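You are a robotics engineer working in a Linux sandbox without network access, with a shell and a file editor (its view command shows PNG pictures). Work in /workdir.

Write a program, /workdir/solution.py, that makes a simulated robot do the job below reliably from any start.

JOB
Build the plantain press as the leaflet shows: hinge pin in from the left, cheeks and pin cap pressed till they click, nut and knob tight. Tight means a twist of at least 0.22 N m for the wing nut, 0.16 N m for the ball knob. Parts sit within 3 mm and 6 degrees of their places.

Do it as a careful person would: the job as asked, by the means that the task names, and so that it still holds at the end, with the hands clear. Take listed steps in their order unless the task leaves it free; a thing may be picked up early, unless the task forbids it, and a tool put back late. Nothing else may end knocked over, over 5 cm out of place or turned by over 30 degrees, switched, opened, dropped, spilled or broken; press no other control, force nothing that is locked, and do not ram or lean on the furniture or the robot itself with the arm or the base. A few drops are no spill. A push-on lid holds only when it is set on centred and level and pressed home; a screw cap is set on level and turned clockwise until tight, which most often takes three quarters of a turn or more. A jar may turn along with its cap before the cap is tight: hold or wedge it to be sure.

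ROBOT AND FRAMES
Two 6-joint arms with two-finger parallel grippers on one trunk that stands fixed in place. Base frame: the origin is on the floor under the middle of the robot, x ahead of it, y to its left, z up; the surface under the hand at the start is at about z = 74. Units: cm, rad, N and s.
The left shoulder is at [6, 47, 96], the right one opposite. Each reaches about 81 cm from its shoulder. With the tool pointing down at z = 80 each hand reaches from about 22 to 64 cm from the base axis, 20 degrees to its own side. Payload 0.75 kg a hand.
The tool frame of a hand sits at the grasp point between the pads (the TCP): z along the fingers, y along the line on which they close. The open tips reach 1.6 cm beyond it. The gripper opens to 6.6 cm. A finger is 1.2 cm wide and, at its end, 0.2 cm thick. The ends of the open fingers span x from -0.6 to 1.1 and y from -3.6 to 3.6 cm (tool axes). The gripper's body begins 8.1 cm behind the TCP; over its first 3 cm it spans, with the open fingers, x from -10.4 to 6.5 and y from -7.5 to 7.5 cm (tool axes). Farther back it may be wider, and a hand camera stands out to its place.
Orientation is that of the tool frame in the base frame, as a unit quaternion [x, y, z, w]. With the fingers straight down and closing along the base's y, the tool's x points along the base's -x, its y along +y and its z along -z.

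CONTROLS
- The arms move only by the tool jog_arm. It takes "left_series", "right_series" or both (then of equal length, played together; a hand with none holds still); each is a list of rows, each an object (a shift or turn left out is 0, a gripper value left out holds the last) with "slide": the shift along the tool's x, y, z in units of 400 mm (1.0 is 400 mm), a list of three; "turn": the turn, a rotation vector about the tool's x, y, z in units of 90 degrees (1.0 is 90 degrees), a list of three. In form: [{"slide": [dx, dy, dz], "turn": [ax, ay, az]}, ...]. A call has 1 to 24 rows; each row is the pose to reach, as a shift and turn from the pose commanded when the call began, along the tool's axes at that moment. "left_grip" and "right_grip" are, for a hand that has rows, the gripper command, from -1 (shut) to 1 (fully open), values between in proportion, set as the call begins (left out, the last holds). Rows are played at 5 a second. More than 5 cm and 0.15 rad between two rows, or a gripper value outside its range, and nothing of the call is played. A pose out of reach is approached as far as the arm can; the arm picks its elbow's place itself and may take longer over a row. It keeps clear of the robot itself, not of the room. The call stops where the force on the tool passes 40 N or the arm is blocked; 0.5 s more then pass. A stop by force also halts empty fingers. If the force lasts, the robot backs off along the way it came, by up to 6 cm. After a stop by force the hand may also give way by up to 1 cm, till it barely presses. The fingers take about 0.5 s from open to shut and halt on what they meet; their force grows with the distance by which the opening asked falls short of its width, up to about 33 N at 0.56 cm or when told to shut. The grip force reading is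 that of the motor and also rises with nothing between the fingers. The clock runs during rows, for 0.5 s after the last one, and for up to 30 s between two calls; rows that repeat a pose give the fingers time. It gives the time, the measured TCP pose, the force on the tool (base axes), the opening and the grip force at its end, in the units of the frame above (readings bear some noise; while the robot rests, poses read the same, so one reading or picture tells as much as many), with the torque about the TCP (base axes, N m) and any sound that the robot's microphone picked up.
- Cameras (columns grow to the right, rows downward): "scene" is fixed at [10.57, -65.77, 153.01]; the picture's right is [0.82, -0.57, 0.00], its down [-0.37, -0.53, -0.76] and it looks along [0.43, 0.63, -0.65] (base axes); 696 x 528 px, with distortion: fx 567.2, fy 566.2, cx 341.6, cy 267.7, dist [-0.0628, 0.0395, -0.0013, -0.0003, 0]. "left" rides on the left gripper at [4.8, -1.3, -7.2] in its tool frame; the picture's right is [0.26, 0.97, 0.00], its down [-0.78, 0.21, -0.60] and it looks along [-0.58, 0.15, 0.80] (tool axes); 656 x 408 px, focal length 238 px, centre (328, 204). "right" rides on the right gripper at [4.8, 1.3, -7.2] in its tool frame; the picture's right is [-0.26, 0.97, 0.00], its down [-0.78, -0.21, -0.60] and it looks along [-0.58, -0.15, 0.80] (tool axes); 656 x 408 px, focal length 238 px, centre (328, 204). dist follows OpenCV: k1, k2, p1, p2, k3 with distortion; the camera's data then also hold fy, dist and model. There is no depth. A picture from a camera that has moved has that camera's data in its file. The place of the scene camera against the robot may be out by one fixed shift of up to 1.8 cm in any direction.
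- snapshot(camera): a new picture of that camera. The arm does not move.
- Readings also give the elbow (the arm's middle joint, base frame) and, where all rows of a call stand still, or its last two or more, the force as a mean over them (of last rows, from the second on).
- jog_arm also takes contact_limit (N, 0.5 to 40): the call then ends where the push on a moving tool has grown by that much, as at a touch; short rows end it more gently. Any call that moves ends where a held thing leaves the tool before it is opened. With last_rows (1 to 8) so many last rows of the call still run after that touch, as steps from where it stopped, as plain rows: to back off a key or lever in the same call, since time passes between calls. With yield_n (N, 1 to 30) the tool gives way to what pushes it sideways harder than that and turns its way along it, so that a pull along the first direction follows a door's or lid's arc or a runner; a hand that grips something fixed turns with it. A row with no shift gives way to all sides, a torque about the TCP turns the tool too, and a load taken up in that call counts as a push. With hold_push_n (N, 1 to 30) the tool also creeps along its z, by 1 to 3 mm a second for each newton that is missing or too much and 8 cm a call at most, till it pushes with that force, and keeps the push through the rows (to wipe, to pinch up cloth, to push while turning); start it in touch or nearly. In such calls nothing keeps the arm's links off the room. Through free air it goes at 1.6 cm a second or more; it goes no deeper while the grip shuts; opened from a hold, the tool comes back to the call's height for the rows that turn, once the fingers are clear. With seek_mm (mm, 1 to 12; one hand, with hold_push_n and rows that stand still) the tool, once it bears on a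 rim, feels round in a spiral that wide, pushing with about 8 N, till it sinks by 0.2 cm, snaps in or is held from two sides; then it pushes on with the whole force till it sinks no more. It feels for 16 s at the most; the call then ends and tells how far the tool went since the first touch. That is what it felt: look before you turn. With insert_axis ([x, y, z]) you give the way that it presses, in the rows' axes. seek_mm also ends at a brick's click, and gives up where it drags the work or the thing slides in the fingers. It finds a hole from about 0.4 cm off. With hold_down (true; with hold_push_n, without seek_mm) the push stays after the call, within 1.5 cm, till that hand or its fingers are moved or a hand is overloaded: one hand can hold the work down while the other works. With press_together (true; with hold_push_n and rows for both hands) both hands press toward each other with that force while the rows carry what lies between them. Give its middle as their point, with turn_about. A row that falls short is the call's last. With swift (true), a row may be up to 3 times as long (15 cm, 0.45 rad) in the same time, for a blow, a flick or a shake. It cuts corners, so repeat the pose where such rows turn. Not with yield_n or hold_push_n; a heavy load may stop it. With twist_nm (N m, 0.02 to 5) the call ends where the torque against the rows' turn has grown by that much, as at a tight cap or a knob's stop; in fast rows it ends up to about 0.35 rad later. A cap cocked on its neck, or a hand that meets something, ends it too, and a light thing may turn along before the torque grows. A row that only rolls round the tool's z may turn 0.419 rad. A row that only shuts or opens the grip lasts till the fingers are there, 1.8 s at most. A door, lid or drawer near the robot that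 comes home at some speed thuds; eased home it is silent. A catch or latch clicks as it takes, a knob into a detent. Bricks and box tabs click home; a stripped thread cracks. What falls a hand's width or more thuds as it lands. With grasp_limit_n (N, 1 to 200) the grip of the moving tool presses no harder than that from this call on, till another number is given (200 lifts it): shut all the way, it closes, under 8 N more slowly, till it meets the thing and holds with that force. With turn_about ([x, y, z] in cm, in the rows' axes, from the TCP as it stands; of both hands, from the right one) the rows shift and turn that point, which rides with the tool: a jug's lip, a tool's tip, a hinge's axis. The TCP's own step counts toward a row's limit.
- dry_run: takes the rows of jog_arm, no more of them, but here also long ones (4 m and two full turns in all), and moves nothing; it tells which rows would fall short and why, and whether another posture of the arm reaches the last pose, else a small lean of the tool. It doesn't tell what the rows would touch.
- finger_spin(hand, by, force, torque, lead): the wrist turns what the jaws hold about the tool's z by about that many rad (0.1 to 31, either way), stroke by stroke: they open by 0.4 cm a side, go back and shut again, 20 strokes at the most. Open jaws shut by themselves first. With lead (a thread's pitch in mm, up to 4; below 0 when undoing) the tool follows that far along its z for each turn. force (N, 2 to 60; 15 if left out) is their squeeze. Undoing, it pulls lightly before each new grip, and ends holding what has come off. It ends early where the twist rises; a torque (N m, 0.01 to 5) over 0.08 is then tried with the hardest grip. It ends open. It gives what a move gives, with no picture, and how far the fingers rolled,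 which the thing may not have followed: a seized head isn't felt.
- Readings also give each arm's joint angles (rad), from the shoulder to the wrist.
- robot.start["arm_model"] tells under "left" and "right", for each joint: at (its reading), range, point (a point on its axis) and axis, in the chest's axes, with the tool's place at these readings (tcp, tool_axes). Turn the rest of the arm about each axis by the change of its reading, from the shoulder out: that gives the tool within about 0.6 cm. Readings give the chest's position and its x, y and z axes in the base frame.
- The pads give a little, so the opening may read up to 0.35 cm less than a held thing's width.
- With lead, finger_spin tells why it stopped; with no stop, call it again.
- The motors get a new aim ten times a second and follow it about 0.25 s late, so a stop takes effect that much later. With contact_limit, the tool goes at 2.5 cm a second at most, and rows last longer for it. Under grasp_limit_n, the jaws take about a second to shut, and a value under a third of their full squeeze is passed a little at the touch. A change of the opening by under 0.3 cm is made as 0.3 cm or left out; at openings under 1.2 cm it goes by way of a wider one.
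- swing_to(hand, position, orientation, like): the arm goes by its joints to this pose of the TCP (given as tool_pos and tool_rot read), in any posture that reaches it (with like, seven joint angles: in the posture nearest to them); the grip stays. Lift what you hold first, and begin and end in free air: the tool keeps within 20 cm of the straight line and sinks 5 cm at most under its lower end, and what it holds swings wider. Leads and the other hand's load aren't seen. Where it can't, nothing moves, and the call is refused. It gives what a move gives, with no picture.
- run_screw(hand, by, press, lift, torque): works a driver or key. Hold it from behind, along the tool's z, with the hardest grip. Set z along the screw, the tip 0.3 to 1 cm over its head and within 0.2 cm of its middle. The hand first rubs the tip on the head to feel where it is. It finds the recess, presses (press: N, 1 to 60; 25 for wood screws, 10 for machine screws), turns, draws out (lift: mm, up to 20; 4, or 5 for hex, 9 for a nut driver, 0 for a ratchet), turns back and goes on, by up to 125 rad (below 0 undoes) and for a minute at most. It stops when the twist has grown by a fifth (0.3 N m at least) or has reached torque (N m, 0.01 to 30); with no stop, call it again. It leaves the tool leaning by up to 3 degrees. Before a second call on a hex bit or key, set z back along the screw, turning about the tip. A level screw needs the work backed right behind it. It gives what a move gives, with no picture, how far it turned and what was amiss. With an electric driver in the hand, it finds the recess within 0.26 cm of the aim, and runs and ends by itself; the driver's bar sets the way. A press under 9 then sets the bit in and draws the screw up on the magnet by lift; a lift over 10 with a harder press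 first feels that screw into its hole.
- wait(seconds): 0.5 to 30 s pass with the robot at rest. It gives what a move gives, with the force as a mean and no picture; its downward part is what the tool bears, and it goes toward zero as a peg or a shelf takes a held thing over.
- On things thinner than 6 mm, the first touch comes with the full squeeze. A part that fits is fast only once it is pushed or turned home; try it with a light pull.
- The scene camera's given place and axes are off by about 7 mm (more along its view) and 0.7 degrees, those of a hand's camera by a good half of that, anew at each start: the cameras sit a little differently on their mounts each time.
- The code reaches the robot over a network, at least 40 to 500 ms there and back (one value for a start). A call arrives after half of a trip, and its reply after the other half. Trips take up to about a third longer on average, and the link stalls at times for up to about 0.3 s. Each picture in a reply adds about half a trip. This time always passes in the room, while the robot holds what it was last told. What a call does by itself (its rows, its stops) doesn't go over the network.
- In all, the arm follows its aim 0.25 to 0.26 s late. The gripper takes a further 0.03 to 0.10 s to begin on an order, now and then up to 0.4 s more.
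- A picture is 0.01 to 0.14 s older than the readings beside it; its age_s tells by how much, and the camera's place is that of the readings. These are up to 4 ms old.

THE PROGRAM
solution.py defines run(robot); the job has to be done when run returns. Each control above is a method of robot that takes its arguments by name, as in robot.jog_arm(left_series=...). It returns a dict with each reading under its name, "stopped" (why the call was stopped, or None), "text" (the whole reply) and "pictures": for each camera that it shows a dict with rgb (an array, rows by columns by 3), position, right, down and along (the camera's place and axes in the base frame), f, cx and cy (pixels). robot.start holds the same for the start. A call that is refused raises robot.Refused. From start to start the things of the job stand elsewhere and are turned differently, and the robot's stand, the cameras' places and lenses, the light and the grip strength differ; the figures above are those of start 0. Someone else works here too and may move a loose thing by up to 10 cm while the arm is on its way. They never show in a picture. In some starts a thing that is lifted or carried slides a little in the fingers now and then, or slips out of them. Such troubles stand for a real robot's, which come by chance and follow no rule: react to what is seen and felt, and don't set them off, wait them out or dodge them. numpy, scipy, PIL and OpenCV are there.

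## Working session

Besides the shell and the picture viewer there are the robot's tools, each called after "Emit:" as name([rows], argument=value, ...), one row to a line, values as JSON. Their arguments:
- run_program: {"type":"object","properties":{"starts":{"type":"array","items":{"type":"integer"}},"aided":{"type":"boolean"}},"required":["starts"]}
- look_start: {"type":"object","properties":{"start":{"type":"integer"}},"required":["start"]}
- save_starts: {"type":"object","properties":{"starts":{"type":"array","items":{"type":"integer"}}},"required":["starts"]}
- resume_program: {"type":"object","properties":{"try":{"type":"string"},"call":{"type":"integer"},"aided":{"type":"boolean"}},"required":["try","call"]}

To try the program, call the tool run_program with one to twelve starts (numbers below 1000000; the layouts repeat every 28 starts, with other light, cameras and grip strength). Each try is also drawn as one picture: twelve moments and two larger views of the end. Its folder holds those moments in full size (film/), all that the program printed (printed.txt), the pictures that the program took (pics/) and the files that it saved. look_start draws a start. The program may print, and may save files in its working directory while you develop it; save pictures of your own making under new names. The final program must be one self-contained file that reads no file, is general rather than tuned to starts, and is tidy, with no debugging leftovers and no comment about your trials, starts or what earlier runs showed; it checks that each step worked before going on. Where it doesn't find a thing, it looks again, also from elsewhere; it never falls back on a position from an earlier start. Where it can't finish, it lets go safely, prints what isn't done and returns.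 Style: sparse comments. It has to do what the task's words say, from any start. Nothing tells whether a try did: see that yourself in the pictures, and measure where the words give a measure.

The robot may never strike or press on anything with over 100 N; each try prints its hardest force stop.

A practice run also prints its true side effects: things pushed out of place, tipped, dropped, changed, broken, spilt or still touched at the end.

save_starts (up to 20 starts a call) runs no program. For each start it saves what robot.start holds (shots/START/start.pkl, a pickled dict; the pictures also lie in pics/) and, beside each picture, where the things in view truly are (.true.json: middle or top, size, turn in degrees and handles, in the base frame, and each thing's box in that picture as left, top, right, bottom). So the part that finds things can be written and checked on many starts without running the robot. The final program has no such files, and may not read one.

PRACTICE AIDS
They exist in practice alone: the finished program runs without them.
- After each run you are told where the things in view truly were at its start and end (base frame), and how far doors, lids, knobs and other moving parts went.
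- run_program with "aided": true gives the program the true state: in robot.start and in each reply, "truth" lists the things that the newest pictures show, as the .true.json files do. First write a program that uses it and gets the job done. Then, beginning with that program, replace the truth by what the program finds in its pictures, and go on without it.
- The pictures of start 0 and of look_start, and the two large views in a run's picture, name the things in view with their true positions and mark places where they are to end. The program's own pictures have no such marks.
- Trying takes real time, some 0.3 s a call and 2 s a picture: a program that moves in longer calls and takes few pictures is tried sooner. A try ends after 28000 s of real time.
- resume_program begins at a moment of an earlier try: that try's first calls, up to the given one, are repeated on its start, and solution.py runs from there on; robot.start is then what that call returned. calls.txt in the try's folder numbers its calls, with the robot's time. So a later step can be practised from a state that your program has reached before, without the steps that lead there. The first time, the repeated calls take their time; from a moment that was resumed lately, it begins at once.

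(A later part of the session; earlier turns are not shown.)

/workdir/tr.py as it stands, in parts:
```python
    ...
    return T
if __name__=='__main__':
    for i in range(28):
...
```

Emit:
run_program(starts=[0], aided=true)

```text
start 0: the program crashed; ended at 25 s after 13 calls; force stops 0; side effects: none; picture: runs/004_start0/film.png
truly, at the start (base frame, cm): press base middle [58.1, 11.1, 75.2], turned -87.0 degrees; lever stop middle [44.3, 41.8, 77.7], turned -89.0 degrees; cup mould middle [60.1, 30.2, 76.6], turned -89.0 degrees; punch middle [45.6, 29.9, 78.8], turned -89.0 degrees; press lever middle [48.5, -17.2, 78.1], turned -92.0 degrees; hinge pin middle [51.8, 38.9, 76.8], turned 1.0 degrees; thick washer middle [41.1, -8.4, 76.3], turned -92.0 degrees; hinge cheek middle [59.8, 44.7, 79.4], turned -89.0 degrees; hinge cheek middle [59.9, 38.7, 79.4], turned -89.0 degrees; pin cap middle [41.3, -1.9, 76.2], turned -2.0 degrees; wing nut middle [49.3, -3.7, 76.3], turned -92.0 degrees; ball knob middle [56.7, -5.4, 77.7], turned -92.0 degrees; press board middle [52.5, 36.0, 75.4], turned -89.0 degrees; lever board middle [49.1, -9.7, 75.4], turned -92.0 degrees
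truly, at the end (base frame, cm): press base middle [58.1, 11.1, 75.2], turned -87.0 degrees; lever stop middle [44.3, 41.8, 77.7], turned -89.0 degrees; cup mould middle [60.1, 30.2, 76.6], turned -89.0 degrees; punch middle [45.6, 29.9, 78.8], turned -89.0 degrees; press lever middle [48.5, -17.2, 78.1], turned -92.0 degrees; hinge pin middle [51.8, 38.9, 76.8], turned 1.0 degrees; thick washer middle [41.1, -8.4, 76.3], turned -92.0 degrees; hinge cheek middle [59.8, 44.7, 79.4], turned -89.0 degrees; hinge cheek middle [59.9, 38.7, 79.4], turned -89.0 degrees; pin cap middle [41.3, -1.9, 76.2], turned -2.0 degrees; wing nut middle [49.3, -3.7, 76.3], turned -92.0 degrees; ball knob middle [56.7, -5.4, 77.7], turned -92.0 degrees; lever board middle [49.1, -9.7, 75.4], turned -92.0 degrees; press board middle [52.5, 36.0, 75.4], turned -89.0 degrees; press leaflet middle [79.0, -27.6, 87.3], turned -87.0 degrees
d', 'centre': [60.1, 30.2, 76.6], 'size': [5.8, 5.8, 2.6], 'yaw': -89.0, 'tilt': 0, 'foot_top_z': [75.3, 77.9]}, {'name': 'punch', 'centre': [45.6, 29.9, 78.8], 'size': [4.4, 4.4, 7.3], 'yaw': -89.0, 'tilt': 0, 'foot_top_z': [75.2, 82.5]}, {'name': 'press lever', 'centre': [48.5, -17.2, 78.1], 'size': [3.6, 22.9, 3.8], 'yaw': -92.0, 'tilt': 0, 'foot_top_z': [76.2, 80.0]}, {'name': 'hinge pin', 'centre': [51.8, 38.9, 76.8], 'size': [1.8, 1.8, 9.2], 'yaw': 1.0, 'tilt': 90, 'foot_top_z': [75.8, 77.8]}, {'name': 'thick washer', 'centre': [41.1, -8.4, 76.3], 'size': [2.8, 2.7, 0.5], 'yaw': -92.0, 'tilt': 0, 'foot_top_z': [76.1, 76.6]}, {'name': 'hinge cheek', 'centre': [59.8, 44.7, 79.4], 'size': [1.4, 4.4, 8.0], 'yaw': -89.0, 'tilt': 0, 'foot_top_z': [75.3, 83.4]}, {'name': 'hinge cheek', 'centre': [59.9, 38.7, 79.4], 'size': [1.4, 4.4, 8.0], 'yaw': -89.0, 'tilt':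 0, 'foot_top_z': [75.3, 83.4]}, {'name': 'pin cap', 'centre': [41.3, -1.9, 76.2], 'size': [2.0, 2.0, 1.8], 'yaw': -2.0, 'tilt': 90, 'foot_top_z': [75.2, 77.2]}, {'name': 'wing nut', 'centre': [49.3, -3.7, 76.3], 'size': [4.1, 1.8, 2.1], 'yaw': -92.0, 'tilt': 0, 'foot_top_z': [75.2, 77.3]}, {'name': 'ball knob', 'centre': [56.7, -5.4, 77.7], 'size': [3.7, 3.7, 5.0], 'yaw': -92.0, 'tilt': 0, 'foot_top_z': [75.2, 80.2]}, {'name': 'lever board', 'centre': [49.1, -9.7, 75.4], 'size': [24.0, 25.0, 2.9], 'yaw': -92.0, 'tilt': 0, 'foot_top_z': [74.0, 76.9]}, {'name': 'press board', 'centre': [52.5, 36.0, 75.4], 'size': [24.0, 25.0, 2.9], 'yaw': -89.0, 'tilt': 0, 'foot_top_z': [74.0, 76.9]}, {'name': 'press leaflet', 'centre': [79.0, -27.6, 87.3], 'size': [42.0, 19.3, 26.5], 'yaw': -87.0, 'tilt': 0, 'foot_top_z': [74.0, 100.5]}], 'pictures': {}}
Traceback (most recent call last):
  File "solution.py", line 34, in run
    go('right',[50,-20,100],Rot.from_euler('z',-30,degrees=True)*Rot.from_euler('y',-25,degrees=True)*D)
    ~~^^^^^^^^^^^^^^^^^^^^^^^^^^^^^^^^^^^^^^^^^^^^^^^^^^^^^^^^^^^^^^^^^^^^^^^^^^^^^^^^^^^^^^^^^^^^^^^^^^
  File "solution.py", line 8, in go
    p0,R0=pose(r,h)
          ~~~~^^^^^
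  File "solution.py", line 5, in pose
    def pose(r,h): return np.array(r[h+'_tool_pos']),Rot.from_quat(r[h+'_tool_rot'])
                                   ~^^^^^^^^^^^^^^^
KeyError: 'right_tool_pos'
```

```bash
cd /workdir/runs/004_start0; ls -R . | head -70; cat calls.txt | cut -c1-300; cut -c1-900 printed.txt | head -120
```

```text
.:
calls.txt
film
film.png
pics
printed.txt
solution.py

./film:
00_0s.png
01_6s.png
02_6s.png
03_11s.png
04_11s.png
05_16s.png
06_16s.png
07_23s.png
08_23s.png
09_23s.png
10_23s.png
11_25s.png

./pics:
000_left.json
000_left.png
000_right.json
000_right.png
000_scene.json
000_scene.png
015_scene.json
015_scene.png
1 2.5 s jog_arm
2 3.9 s jog_arm
3 5.8 s jog_arm
4 7.9 s jog_arm
5 11.3 s jog_arm
6 12.7 s jog_arm
7 16.5 s jog_arm
8 19.5 s jog_arm
9 21.3 s jog_arm
10 23.1 s jog_arm
11 23.4 s snapshot
12 24.9 s wait
13 25.2 s dry_run
['Refused', 'start']
--- left [50, 36, 95] [0. 1. 0. 0.] 1.09922456741333 []
clock: 2.5
left_tool_pos: [49.69, 35.82, 94.95]
left_tool_rot: [-0.002, 1.0, 0.0, -0.003]
left_ft_force: [-5.8, 1.9, -1.3]
left_mean force: [-6.03, 1.23, -1.01]
left_moment: [0.08, 0.05, 0.05]
left_width: 6.6
left_grip_force: 0.1
left_joint angles: [0.25, 0.358, 0.0, 1.452, 0.0, 1.339, 0.251]
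left_elbow: [21.61, 43.0, 121.99]
right_tool_pos: [27.82, -7.81, 104.21]
right_tool_rot: [-0.003, 1.0, -0.01, -0.004]
right_ft_force: [0.6, 0.8, -0.8]
right_mean force: [0.63, 0.71, 0.5]
right_moment: [-0.04, 0.09, -0.01]
right_width: 6.6
right_grip_force: 0.1
right_joint angles: [1.063, 0.33, 0.0, 1.183, 0.0, 1.649, 1.058]
right_elbow: [13.39, -33.6, 122.5]
left joints allow a turn about the tool's z of: [3.142, -2.793]
chest position: [0.0, -0.01, 96.02]
chest axes: [[1.0, 0.0, 0.0], [0.0, 1.0, 0.0], [0.0, 0.0, 1.0]]
{'stopped': None, 'clock': 2.5, 'left_tool_pos': [49.69, 35.82, 94.95], 'left_tool_rot': [-0.002, 1.0, 0.0, -0.003], 'left_ft_force': [-5.8, 1.9, -1.3], 'left_mean force': [-6.03, 1.23, -1.01], 'left_moment': [0.08, 0.05, 0.05], 'left_width': 6.6, 'left_grip_force': 0.1, 'left_joint angles': [0.25, 0.358, 0.0, 1.452, 0.0, 1.339, 0.251], 'left_elbow': [21.61, 43.0, 121.99], 'right_tool_pos': [27.82, -7.81, 104.21], 'right_tool_rot': [-0.003, 1.0, -0.01, -0.004], 'right_ft_force': [0.6, 0.8, -0.8], 'right_mean force': [0.63, 0.71, 0.5], 'right_moment': [-0.04, 0.09, -0.01], 'right_width': 6.6, 'right_grip_force': 0.1, 'right_joint angles': [1.063, 0.33, 0.0, 1.183, 0.0, 1.649, 1.058], 'right_elbow': [13.39, -33.6, 122.5], "left joints allow a turn about the tool's z of": [3.142, -2.793], 'chest position': [0.0, -0.01, 96.02], 'chest axes': [[1.0, 0.0, 0.0], [0.0, 1.0, 0.0], [0.0, 0.0, 1.0]
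--- left [50, 36, 95] [0. 1. 0. 0.] 0.5917026996612549 []
clock: 3.9
left_tool_pos: [50.06, 35.86, 95.06]
left_tool_rot: [0.001, 1.0, 0.0, 0.0]
left_ft_force: [-5.7, 1.1, -0.1]
left_mean force: [-6.69, 1.04, -1.57]
left_moment: [0.04, 0.11, 0.07]
left_width: 6.6
left_grip_force: 0.1
left_joint angles: [0.248, 0.365, 0.0, 1.438, 0.002, 1.34, 0.244]
left_elbow: [21.8, 43.0, 121.88]
right_tool_pos: [27.81, -7.81, 104.21]
right_tool_rot: [-0.003, 1.0, -0.01, -0.004]
right_ft_force: [0.5, -0.4, 0.1]
right_mean force: [0.52, 0.67, 0.51]
right_moment: [-0.02, 0.05, 0.02]
right_width: 6.6
right_grip_force: 0.1
right_joint angles: [1.063, 0.33, 0.0, 1.185, 0.0, 1.649, 1.058]
right_elbow: [13.39, -33.6, 122.5]
left joints allow a turn about the tool's z of: [3.142, -2.793]
chest position: [0.0, -0.01, 96.02]
chest axes: [[1.0, 0.0, 0.0], [0.0, 1.0, 0.0], [0.0, 0.0, 1.0]]
--- left [45, 36, 88] [0. 1. 0. 0.] 0.8437204360961914 []
clock: 5.8
left_tool_pos: [45.42, 36.43, 87.56]
left_tool_rot: [0.001, 1.0, -0.001, -0.001]
left_ft_force: [5.9, -0.6, -1.2]
left_mean force: [6.21, -0.99, -1.64]
left_moment: [0.08, 0.05, -0.08]
left_width: 6.6
left_grip_force: 0.1
left_joint angles: [0.26, 0.314, 0.0, 1.785, 0.003, 1.044, 0.257]
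left_elbow: [20.4, 43.1, 122.69]
right_tool_pos: [27.81, -7.81, 104.2]
right_tool_rot: [-0.003, 1.0, -0.01, -0.004]
right_ft_force: [0.3, 0.9, 1.5]
right_mean force: [0.27, 0.47, 0.75]
right_moment: [-0.04, 0.07, 0.0]
right_width: 6.6
right_grip_force: 0.0
right_joint angles: [1.063, 0.33, 0.0, 1.185, 0.0, 1.649, 1.058]
right_elbow: [13.39, -33.6, 122.5]
left joints allow a turn about the tool's z of: [3.316, -2.793]
chest position: [0.0, -0.01, 96.02]
chest axes: [[1.0, 0.0, 0.0], [0.0, 1.0, 0.0], [0.0, 0.0, 1.0]]
--- left [55, 36, 88] [0. 1. 0. 0.] 1.1146271228790283 []
clock: 7.9
left_tool_pos: [54.68, 35.6, 88.5]
left_tool_rot: [0.001, 1.0, -0.002, 0.001]
left_ft_force: [-7.5, 1.7, -0.7]
left_mean force: [-6.98, 1.35, -0.05]
left_moment: [0.0, -0.1, 0.06]
left_width: 0.0
left_grip_force: 26.6
left_joint angles: [0.229, 0.581, 0.0, 1.306, 0.003, 1.253, 0.225]
left_elbow: [26.9, 42.08, 117.8]
right_tool_pos: [27.81, -7.81, 104.2]
right_tool_rot: [-0.003, 1.0, -0.01, -0.004]
right_ft_force: [0.0, 0.8, 0.3]
right_mean force: [0.31, 0.69, 0.59]
right_moment: [-0.04, 0.1, -0.02]
right_width: 6.6
right_grip_force: 0.1
right_joint angles: [1.063, 0.33, 0.0, 1.185, 0.0, 1.649, 1.058]
right_elbow: [13.39, -33.6, 122.5]
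left joints allow a turn about the tool's z of: [3.142, -2.793]
chest position: [0.0, -0.01, 96.02]
chest axes: [[1.0, 0.0, 0.0], [0.0, 1.0, 0.0], [0.0, 0.0, 1.0]]
--- left [50, 11, 86] [0. 1. 0. 0.] 1.4278764724731445 []
clock: 11.3
left_tool_pos: [50.2, 11.49, 85.83]
left_tool_rot: [0.002, 1.0, 0.003, 0.003]
left_ft_force: [-8.9, 7.7, -0.7]
left_mean force: [-8.54, 6.66, -0.26]
left_moment: [-0.07, -0.02, -0.08]
left_width: 6.6
left_grip_force: 0.0
left_joint angles: [0.679, 0.888, 0.0, 0.834, -0.007, 1.419, 0.675]
left_elbow: [26.98, 30.0, 110.3]
right_tool_pos: [27.81, -7.81, 104.19]
right_tool_rot: [-0.003, 1.0, -0.01, -0.004]
right_ft_force: [0.4, 0.2, 0.6]
right_mean force: [0.3, 0.48, 0.43]
right_moment: [-0.03, 0.02, 0.02]
right_width: 6.6
right_grip_force: 0.0
right_joint angles: [1.063, 0.33, 0.0, 1.185, 0.0, 1.649, 1.058]
right_elbow: [13.39, -33.6, 122.5]
left joints allow a turn about the tool's z of: [3.665, -2.269]
chest position: [0.0, -0.01, 96.02]
chest axes: [[1.0, 0.0, 0.0], [0.0, 1.0, 0.0], [0.0, 0.0, 1.0]]
--- left [58, 11, 82] [0. 1. 0. 0.] 0.9932966232299805 []
clock: 12.7
left_tool_pos: [53.86, 11.08, 83.03]
```

```bash
cd /workdir; cat > solution.py <<'E'
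import numpy as np, time, pickle
from scipy.spatial.transform import Rotation as Rot
def run(robot):
    r=robot.start
    log=[]
    def pose(r,h): return np.array(r[h+'_tool_pos']),Rot.from_quat(r[h+'_tool_rot'])
    def go(h,p,R,snap=True,**kw):
        nonlocal r
        p0,R0=pose(r,h)
        d=R0.inv().apply(np.array(p)-p0); w=(R0.inv()*R).as_rotvec()
        n=int(max(1,np.ceil(np.linalg.norm(d)/2.5),np.ceil(np.linalg.norm(w)/0.12)))
        n=min(n,22)
        rows=[{'slide':list(d*min(1,(i+1)/n)/40),'turn':list(w*min(1,(i+1)/n)/(np.pi/2))} for i in range(n+2)]
        r=robot.jog_arm(**{h+'_series':rows},**kw)
        print(h,p,r[h+'_tool_pos'],r['stopped'])
        if snap:
            s=robot.snapshot(camera=h)
            log.append((h,{k:v for k,v in r.items() if k!='truth'},s['pictures'][h]))
    D=Rot.from_quat([0,1,0,0])
    def O(yaw,tilt): return Rot.from_euler('z',yaw,degrees=True)*Rot.from_euler('y',-tilt,degrees=True)*D
    go('left',[50,36,100],O(0,-20))
    go('left',[52,36,90],O(0,0))
    go('left',[45,30,86],O(0,0))
    go('left',[44,42,85],O(0,0))
    go('left',[52,39,87],O(0,0))
    go('left',[60,41,87],O(0,0))
    go('left',[60,30,86],O(0,0))
    go('left',[57,43,88],O(-70,20))
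    go('left',[57,50,88],O(-90,20))
    go('left',[47,46,88],O(-90,20))
    go('left',[50,32,90],O(60,10))
    go('left',[58,11,92],O(-20,20))
    go('left',[56,11,82],O(0,20))
    go('left',[66,11,82],O(-20,45))
    go('left',[50,11,81],O(0,0))
    go('left',[40,30,100],O(0,0),left_grip=0)
    go('left',[40,30,100],O(0,0),left_grip=-1)
    go('right',[50,-10,98],O(0,-10))
    go('right',[42,-5,83],O(0,0))
    go('right',[49,-4,82],O(0,10))
    go('right',[56,-6,85],O(10,20))
    go('right',[42,-17,85],O(0,0))
    go('right',[54,-17,85],O(0,0))
    go('right',[58,-20,86],O(70,25))
    go('right',[44,-20,86],O(80,25))
    go('right',[43,-6,84],O(80,25))
    go('right',[60,-27,100],O(0,30))
    go('right',[66,-18,94],O(0,25))
    go('right',[66,-34,94],O(0,25))
    go('right',[35,-35,100],O(0,0),right_grip=-1)
    s=robot.snapshot(camera='scene')
    log.append(('scene',r,s['pictures']['scene']))
    pickle.dump(log,open('log.pkl','wb'))
E
```

```text
(no output)
```

Emit:
run_program(starts=[0])

```text
start 0: the program ran to its end; ended at 91 s after 61 calls; force stops 0; side effects: none; picture: runs/005_start0/film.png
truly, at the start (base frame, cm): press base middle [58.1, 11.1, 75.2], turned -87.0 degrees; lever stop middle [44.3, 41.8, 77.7], turned -89.0 degrees; cup mould middle [60.1, 30.2, 76.6], turned -89.0 degrees; punch middle [45.6, 29.9, 78.8], turned -89.0 degrees; press lever middle [48.5, -17.2, 78.1], turned -92.0 degrees; hinge pin middle [51.8, 38.9, 76.8], turned 1.0 degrees; thick washer middle [41.1, -8.4, 76.3], turned -92.0 degrees; hinge cheek middle [59.8, 44.7, 79.4], turned -89.0 degrees; hinge cheek middle [59.9, 38.7, 79.4], turned -89.0 degrees; pin cap middle [41.3, -1.9, 76.2], turned -2.0 degrees; wing nut middle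 [49.3, -3.7, 76.3], turned -92.0 degrees; ball knob middle [56.7, -5.4, 77.7], turned -92.0 degrees; press board middle [52.5, 36.0, 75.4], turned -89.0 degrees; lever board middle [49.1, -9.7, 75.4], turned -92.0 degrees
truly, at the end (base frame, cm): press base middle [58.1, 11.1, 75.2], turned -87.0 degrees; lever stop middle [44.3, 41.8, 77.7], turned -89.0 degrees; cup mould middle [60.1, 30.2, 76.6], turned -89.0 degrees; punch middle [45.6, 29.9, 78.8], turned -89.0 degrees; press lever middle [48.5, -17.2, 78.1], turned -92.0 degrees; hinge pin middle [51.8, 38.9, 76.8], turned 1.0 degrees; thick washer middle [41.1, -8.4, 76.3], turned -92.0 degrees; hinge cheek middle [59.8, 44.7, 79.4], turned -89.0 degrees; hinge cheek middle [59.9, 38.7, 79.4], turned -89.0 degrees; pin cap middle [41.3, -1.9, 76.2], turned -2.0 degrees; wing nut middle [49.3, -3.7, 76.3], turned -92.0 degrees; ball knob middle [56.7, -5.4, 77.7], turned -92.0 degrees; press board middle [52.5, 36.0, 75.4], turned -89.0 degrees; lever board middle [49.1, -9.7, 75.4], turned -92.0 degrees
left [50, 36, 100] [49.93, 35.78, 100.02] None
left [52, 36, 90] [52.16, 36.34, 89.14] None
left [45, 30, 86] [45.02, 29.97, 86.19] None
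left [44, 42, 85] [44.05, 41.69, 85.14] None
left [52, 39, 87] [51.64, 39.43, 87.39] None
left [60, 41, 87] [60.0, 40.42, 86.92] None
left [60, 30, 86] [60.27, 30.34, 86.06] None
left [57, 43, 88] [56.94, 42.76, 86.95] None
left [57, 50, 88] [56.83, 49.91, 88.97] None
left [47, 46, 88] [47.37, 46.59, 87.61] None
left [50, 32, 90] [49.51, 32.08, 90.31] None
left [58, 11, 92] [58.19, 11.04, 91.86] None
left [56, 11, 82] [56.36, 10.74, 82.66] None
left [66, 11, 82] [65.62, 10.63, 81.83] None
left [50, 11, 81] [50.06, 11.75, 80.03] None
left [40, 30, 100] [39.75, 29.51, 100.07] None
left [40, 30, 100] [39.87, 30.09, 100.06] None
right [50, -10, 98] [44.56, -9.56, 99.37] None
right [42, -5, 83] [42.32, -4.81, 83.57] None
right [49, -4, 82] [48.65, -3.92, 81.44] None
right [56, -6, 85] [55.93, -5.98, 84.84] None
right [42, -17, 85] [42.16, -17.07, 84.39] None
right [54, -17, 85] [53.85, -17.19, 85.7] None
right [58, -20, 86] [57.95, -19.85, 85.44] None
right [44, -20, 86] [44.34, -20.26, 85.69] None
right [43, -6, 84] [42.79, -6.11, 84.65] None
right [60, -27, 100] [59.71, -26.6, 99.79] None
right [66, -18, 94] [65.77, -19.4, 94.41] None
right [66, -34, 94] [66.16, -33.62, 92.89] None
right [35, -35, 100] [35.18, -35.51, 100.51] None
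```

```bash
cd /workdir; ls runs/005_start0/pics | grep png | tr '\n' ' '; cat > mont.py <<'E'
import cv2,sys,numpy as np
def mont(files,out,cols=2,scale=1.0):
    ims=[]
    for f in files:
        im=cv2.imread(f) if isinstance(f,str) else f
        if scale!=1: im=cv2.resize(im,None,fx=scale,fy=scale,interpolation=cv2.INTER_CUBIC if scale>1 else cv2.INTER_AREA)
        if isinstance(f,str): cv2.putText(im,f.split('/')[-1][:-4],(4,14),0,0.5,(0,255,255),1)
        ims.append(im)
    H=max(i.shape[0] for i in ims);W=max(i.shape[1] for i in ims)
    ims=[cv2.copyMakeBorder(i,0,H-i.shape[0],0,W-i.shape[1],0) for i in ims]
    while len(ims)%cols: ims.append(np.zeros_like(ims[0]))
    cv2.imwrite(out,np.vstack([np.hstack(ims[i:i+cols]) for i in range(0,len(ims),cols)]))
if __name__=='__main__':
    mont(sys.argv[4:],sys.argv[1],int(sys.argv[2]),float(sys.argv[3]))
E
F=(runs/005_start0/pics/*.png); python3 mont.py v/a.png 2 1 ${F[@]:4:8};  python3 mont.py v/b.png 2 1 ${F[@]:12:8}; python3 mont.py v/c.png 2 1 ${F[@]:21:8}; python3 mont.py v/d.png 2 1 ${F[@]:29:4}
```

```text
000_left.png 000_right.png 000_scene.png 002_left.png 005_left.png 007_left.png 010_left.png 012_left.png 014_left.png 017_left.png 020_left.png 022_left.png 024_left.png 028_left.png 030_left.png 033_left.png 035_left.png 038_left.png 040_left.png 043_left.png 045_right.png 048_right.png 050_right.png 052_right.png 055_right.png 057_right.png 060_right.png 062_right.png 065_right.png 067_right.png 070_right.png 072_right.png 075_right.png 076_scene.png 
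```

View /workdir/v/a.png

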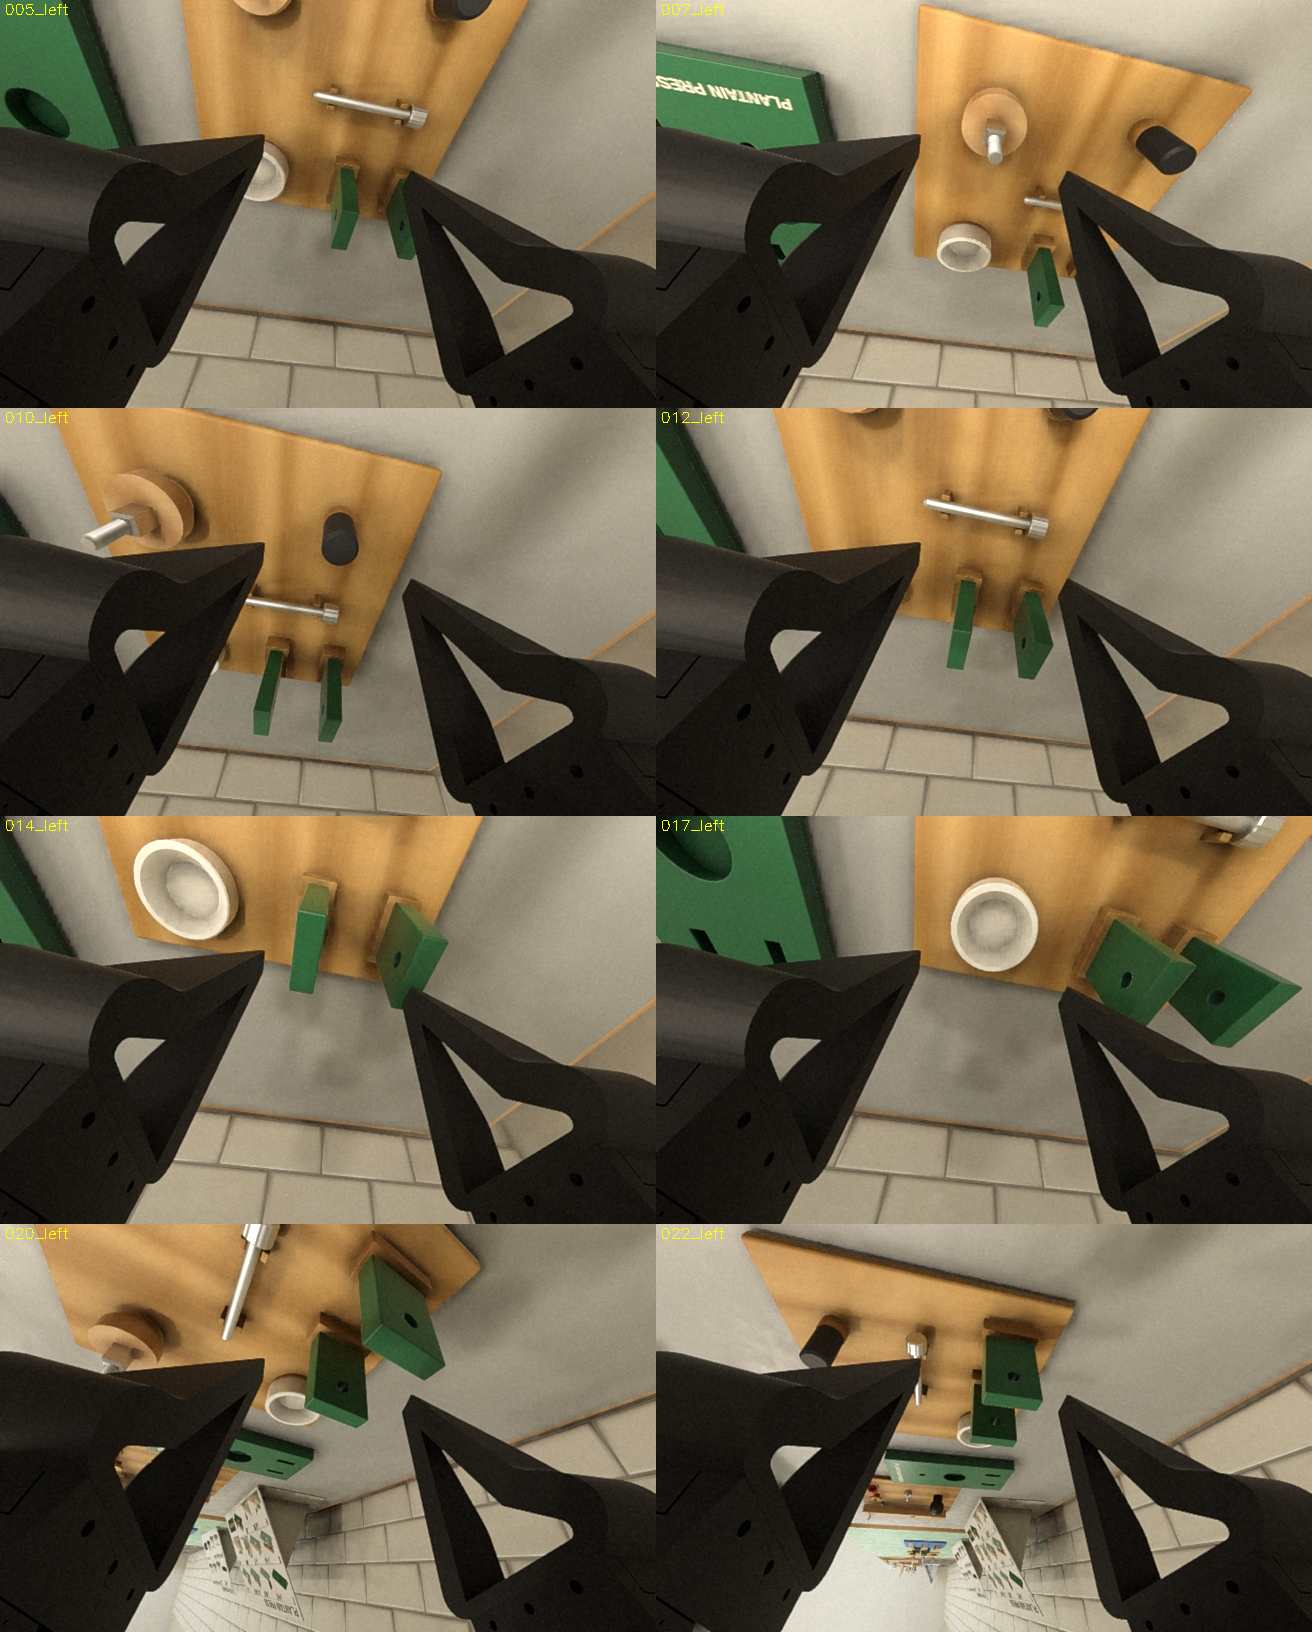

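View /workdir/v/b.png

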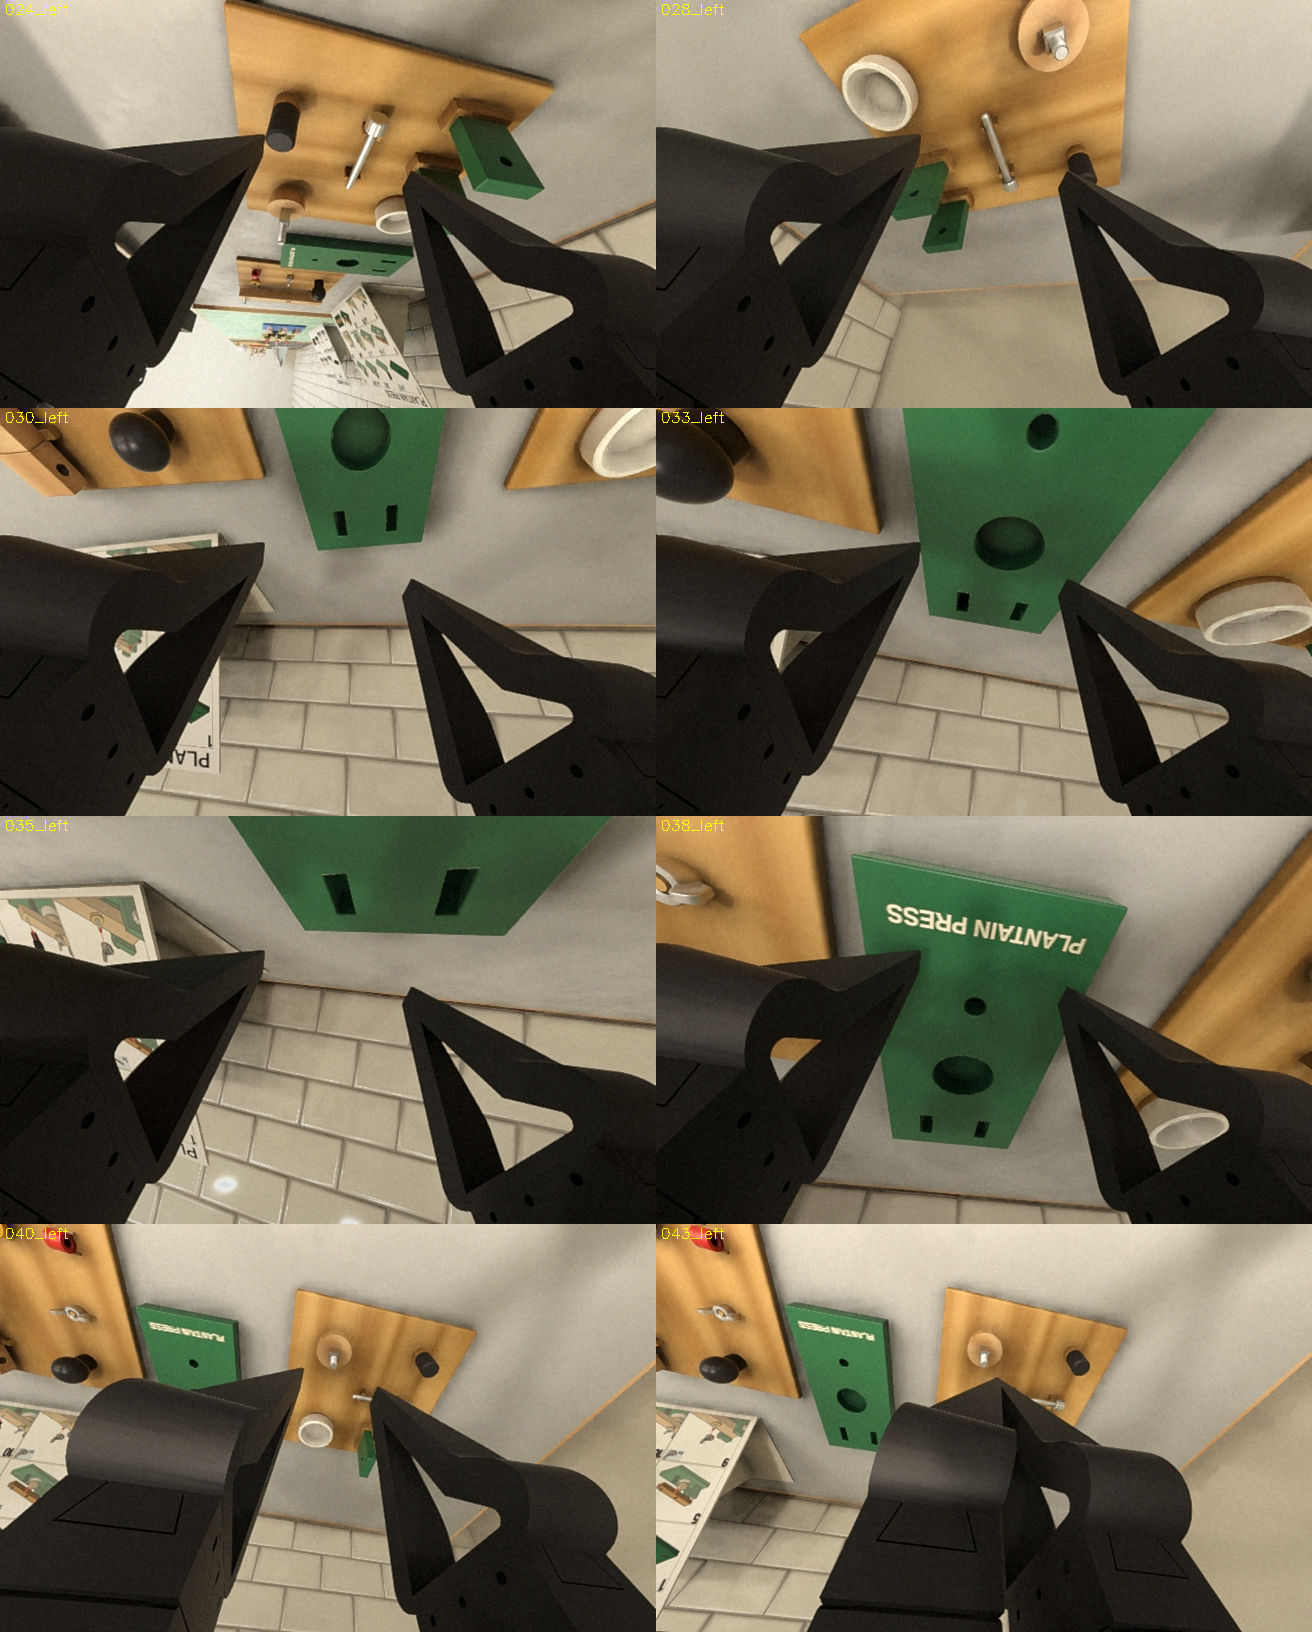

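View /workdir/v/c.png

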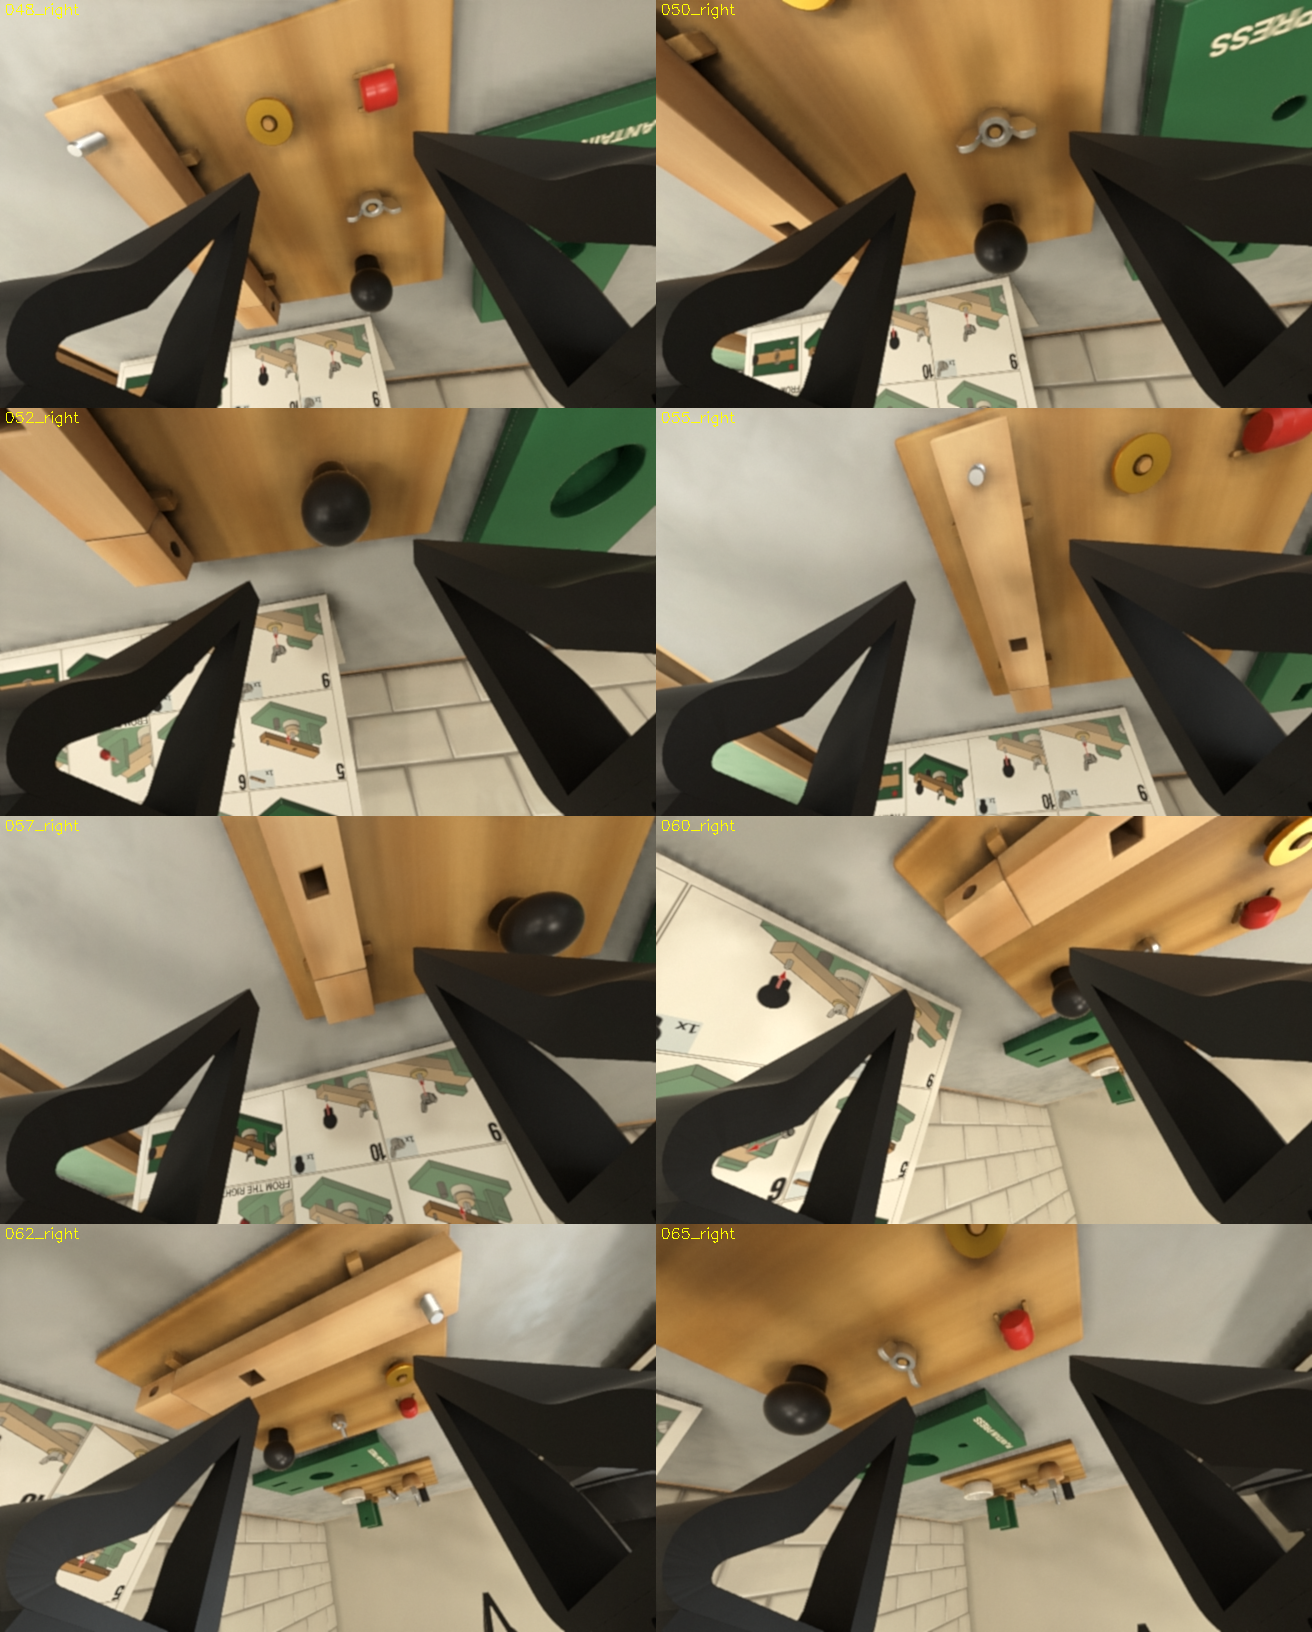

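View /workdir/v/d.png

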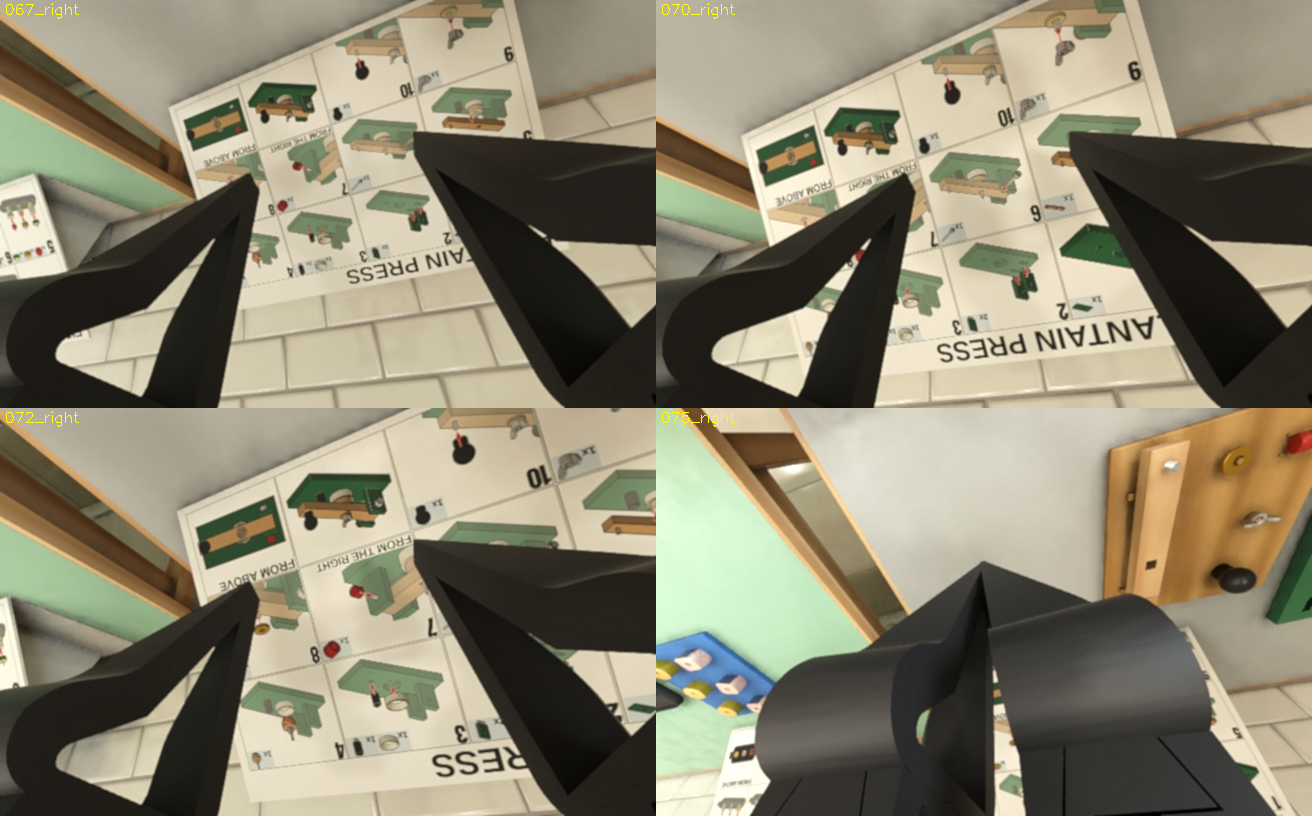

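```bash
cd /workdir; python3 mont.py v/a.png 4 0.6 $(for i in 1 2 3 4 6 7 8 10 11 12 13 14; do echo shots/$i/pics/000_left.png shots/$i/pics/000_right.png; done); cat runs/005_start0/pics/040_left.json; for i in 1 2 3 4 5; do python3 -c "
import json
for c in ['left','right','scene']:
    d=json.load(open('shots/$i/pics/000_%s.json'%c)); print(c,{k:v for k,v in d.items() if k in ('f','cx','cy','fy','dist','position')})"; done
```

```text
{"position": [34.87, 28.29, 107.36], "right": [-0.2613, 0.9652, -0.0112], "down": [0.7714, 0.2158, 0.5988], "along": [0.5803, 0.1479, -0.8009], "f": 237.6, "cx": 328.0, "cy": 204.0, "age_s": 0.101}left {'position': [26.37, 15.54, 112.81], 'f': 237.6, 'cx': 328.0, 'cy': 204.0}
right {'position': [29.41, -7.25, 107.79], 'f': 237.6, 'cx': 328.0, 'cy': 204.0}
scene {'position': [14.13, -59.91, 196.68], 'f': 664.2, 'cx': 341.6, 'cy': 267.7, 'fy': 663.0, 'dist': [-0.0628, 0.0395, -0.0013, -0.0003, 0]}
left {'position': [29.9, 22.14, 115.08], 'f': 237.6, 'cx': 328.0, 'cy': 204.0}
right {'position': [29.63, -6.45, 104.72], 'f': 237.6, 'cx': 328.0, 'cy': 204.0}
scene {'position': [32.13, -72.8, 136.85], 'f': 664.2, 'cx': 341.6, 'cy': 267.7, 'fy': 663.0, 'dist': [-0.0628, 0.0395, -0.0013, -0.0003, 0]}
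left {'position': [26.27, 72.0, 104.45], 'f': 237.6, 'cx': 328.0, 'cy': 204.0}
right {'position': [29.08, -8.2, 110.44], 'f': 237.6, 'cx': 328.0, 'cy': 204.0}
scene {'position': [10.9, -59.96, 196.66], 'f': 664.2, 'cx': 341.6, 'cy': 267.7, 'fy': 663.0, 'dist': [-0.0628, 0.0395, -0.0013, -0.0003, 0]}
left {'position': [30.98, 20.37, 113.58], 'f': 237.6, 'cx': 328.0, 'cy': 204.0}
right {'position': [22.63, -8.04, 114.57], 'f': 237.6, 'cx': 328.0, 'cy': 204.0}
scene {'position': [35.97, -60.39, 156.03], 'f': 600.2, 'cx': 341.6, 'cy': 267.7, 'fy': 599.2, 'dist': [-0.0628, 0.0395, -0.0013, -0.0003, 0]}
left {'position': [25.28, 73.23, 114.15], 'f': 237.6, 'cx': 328.0, 'cy': 204.0}
right {'position': [29.42, -7.19, 106.08], 'f': 237.6, 'cx': 328.0, 'cy': 204.0}
scene {'position': [30.64, -58.51, 159.48], 'f': 515.9, 'cx': 341.6, 'cy': 267.7, 'fy': 515.1, 'dist': [-0.0628, 0.0395, -0.0013, -0.0003, 0]}
```

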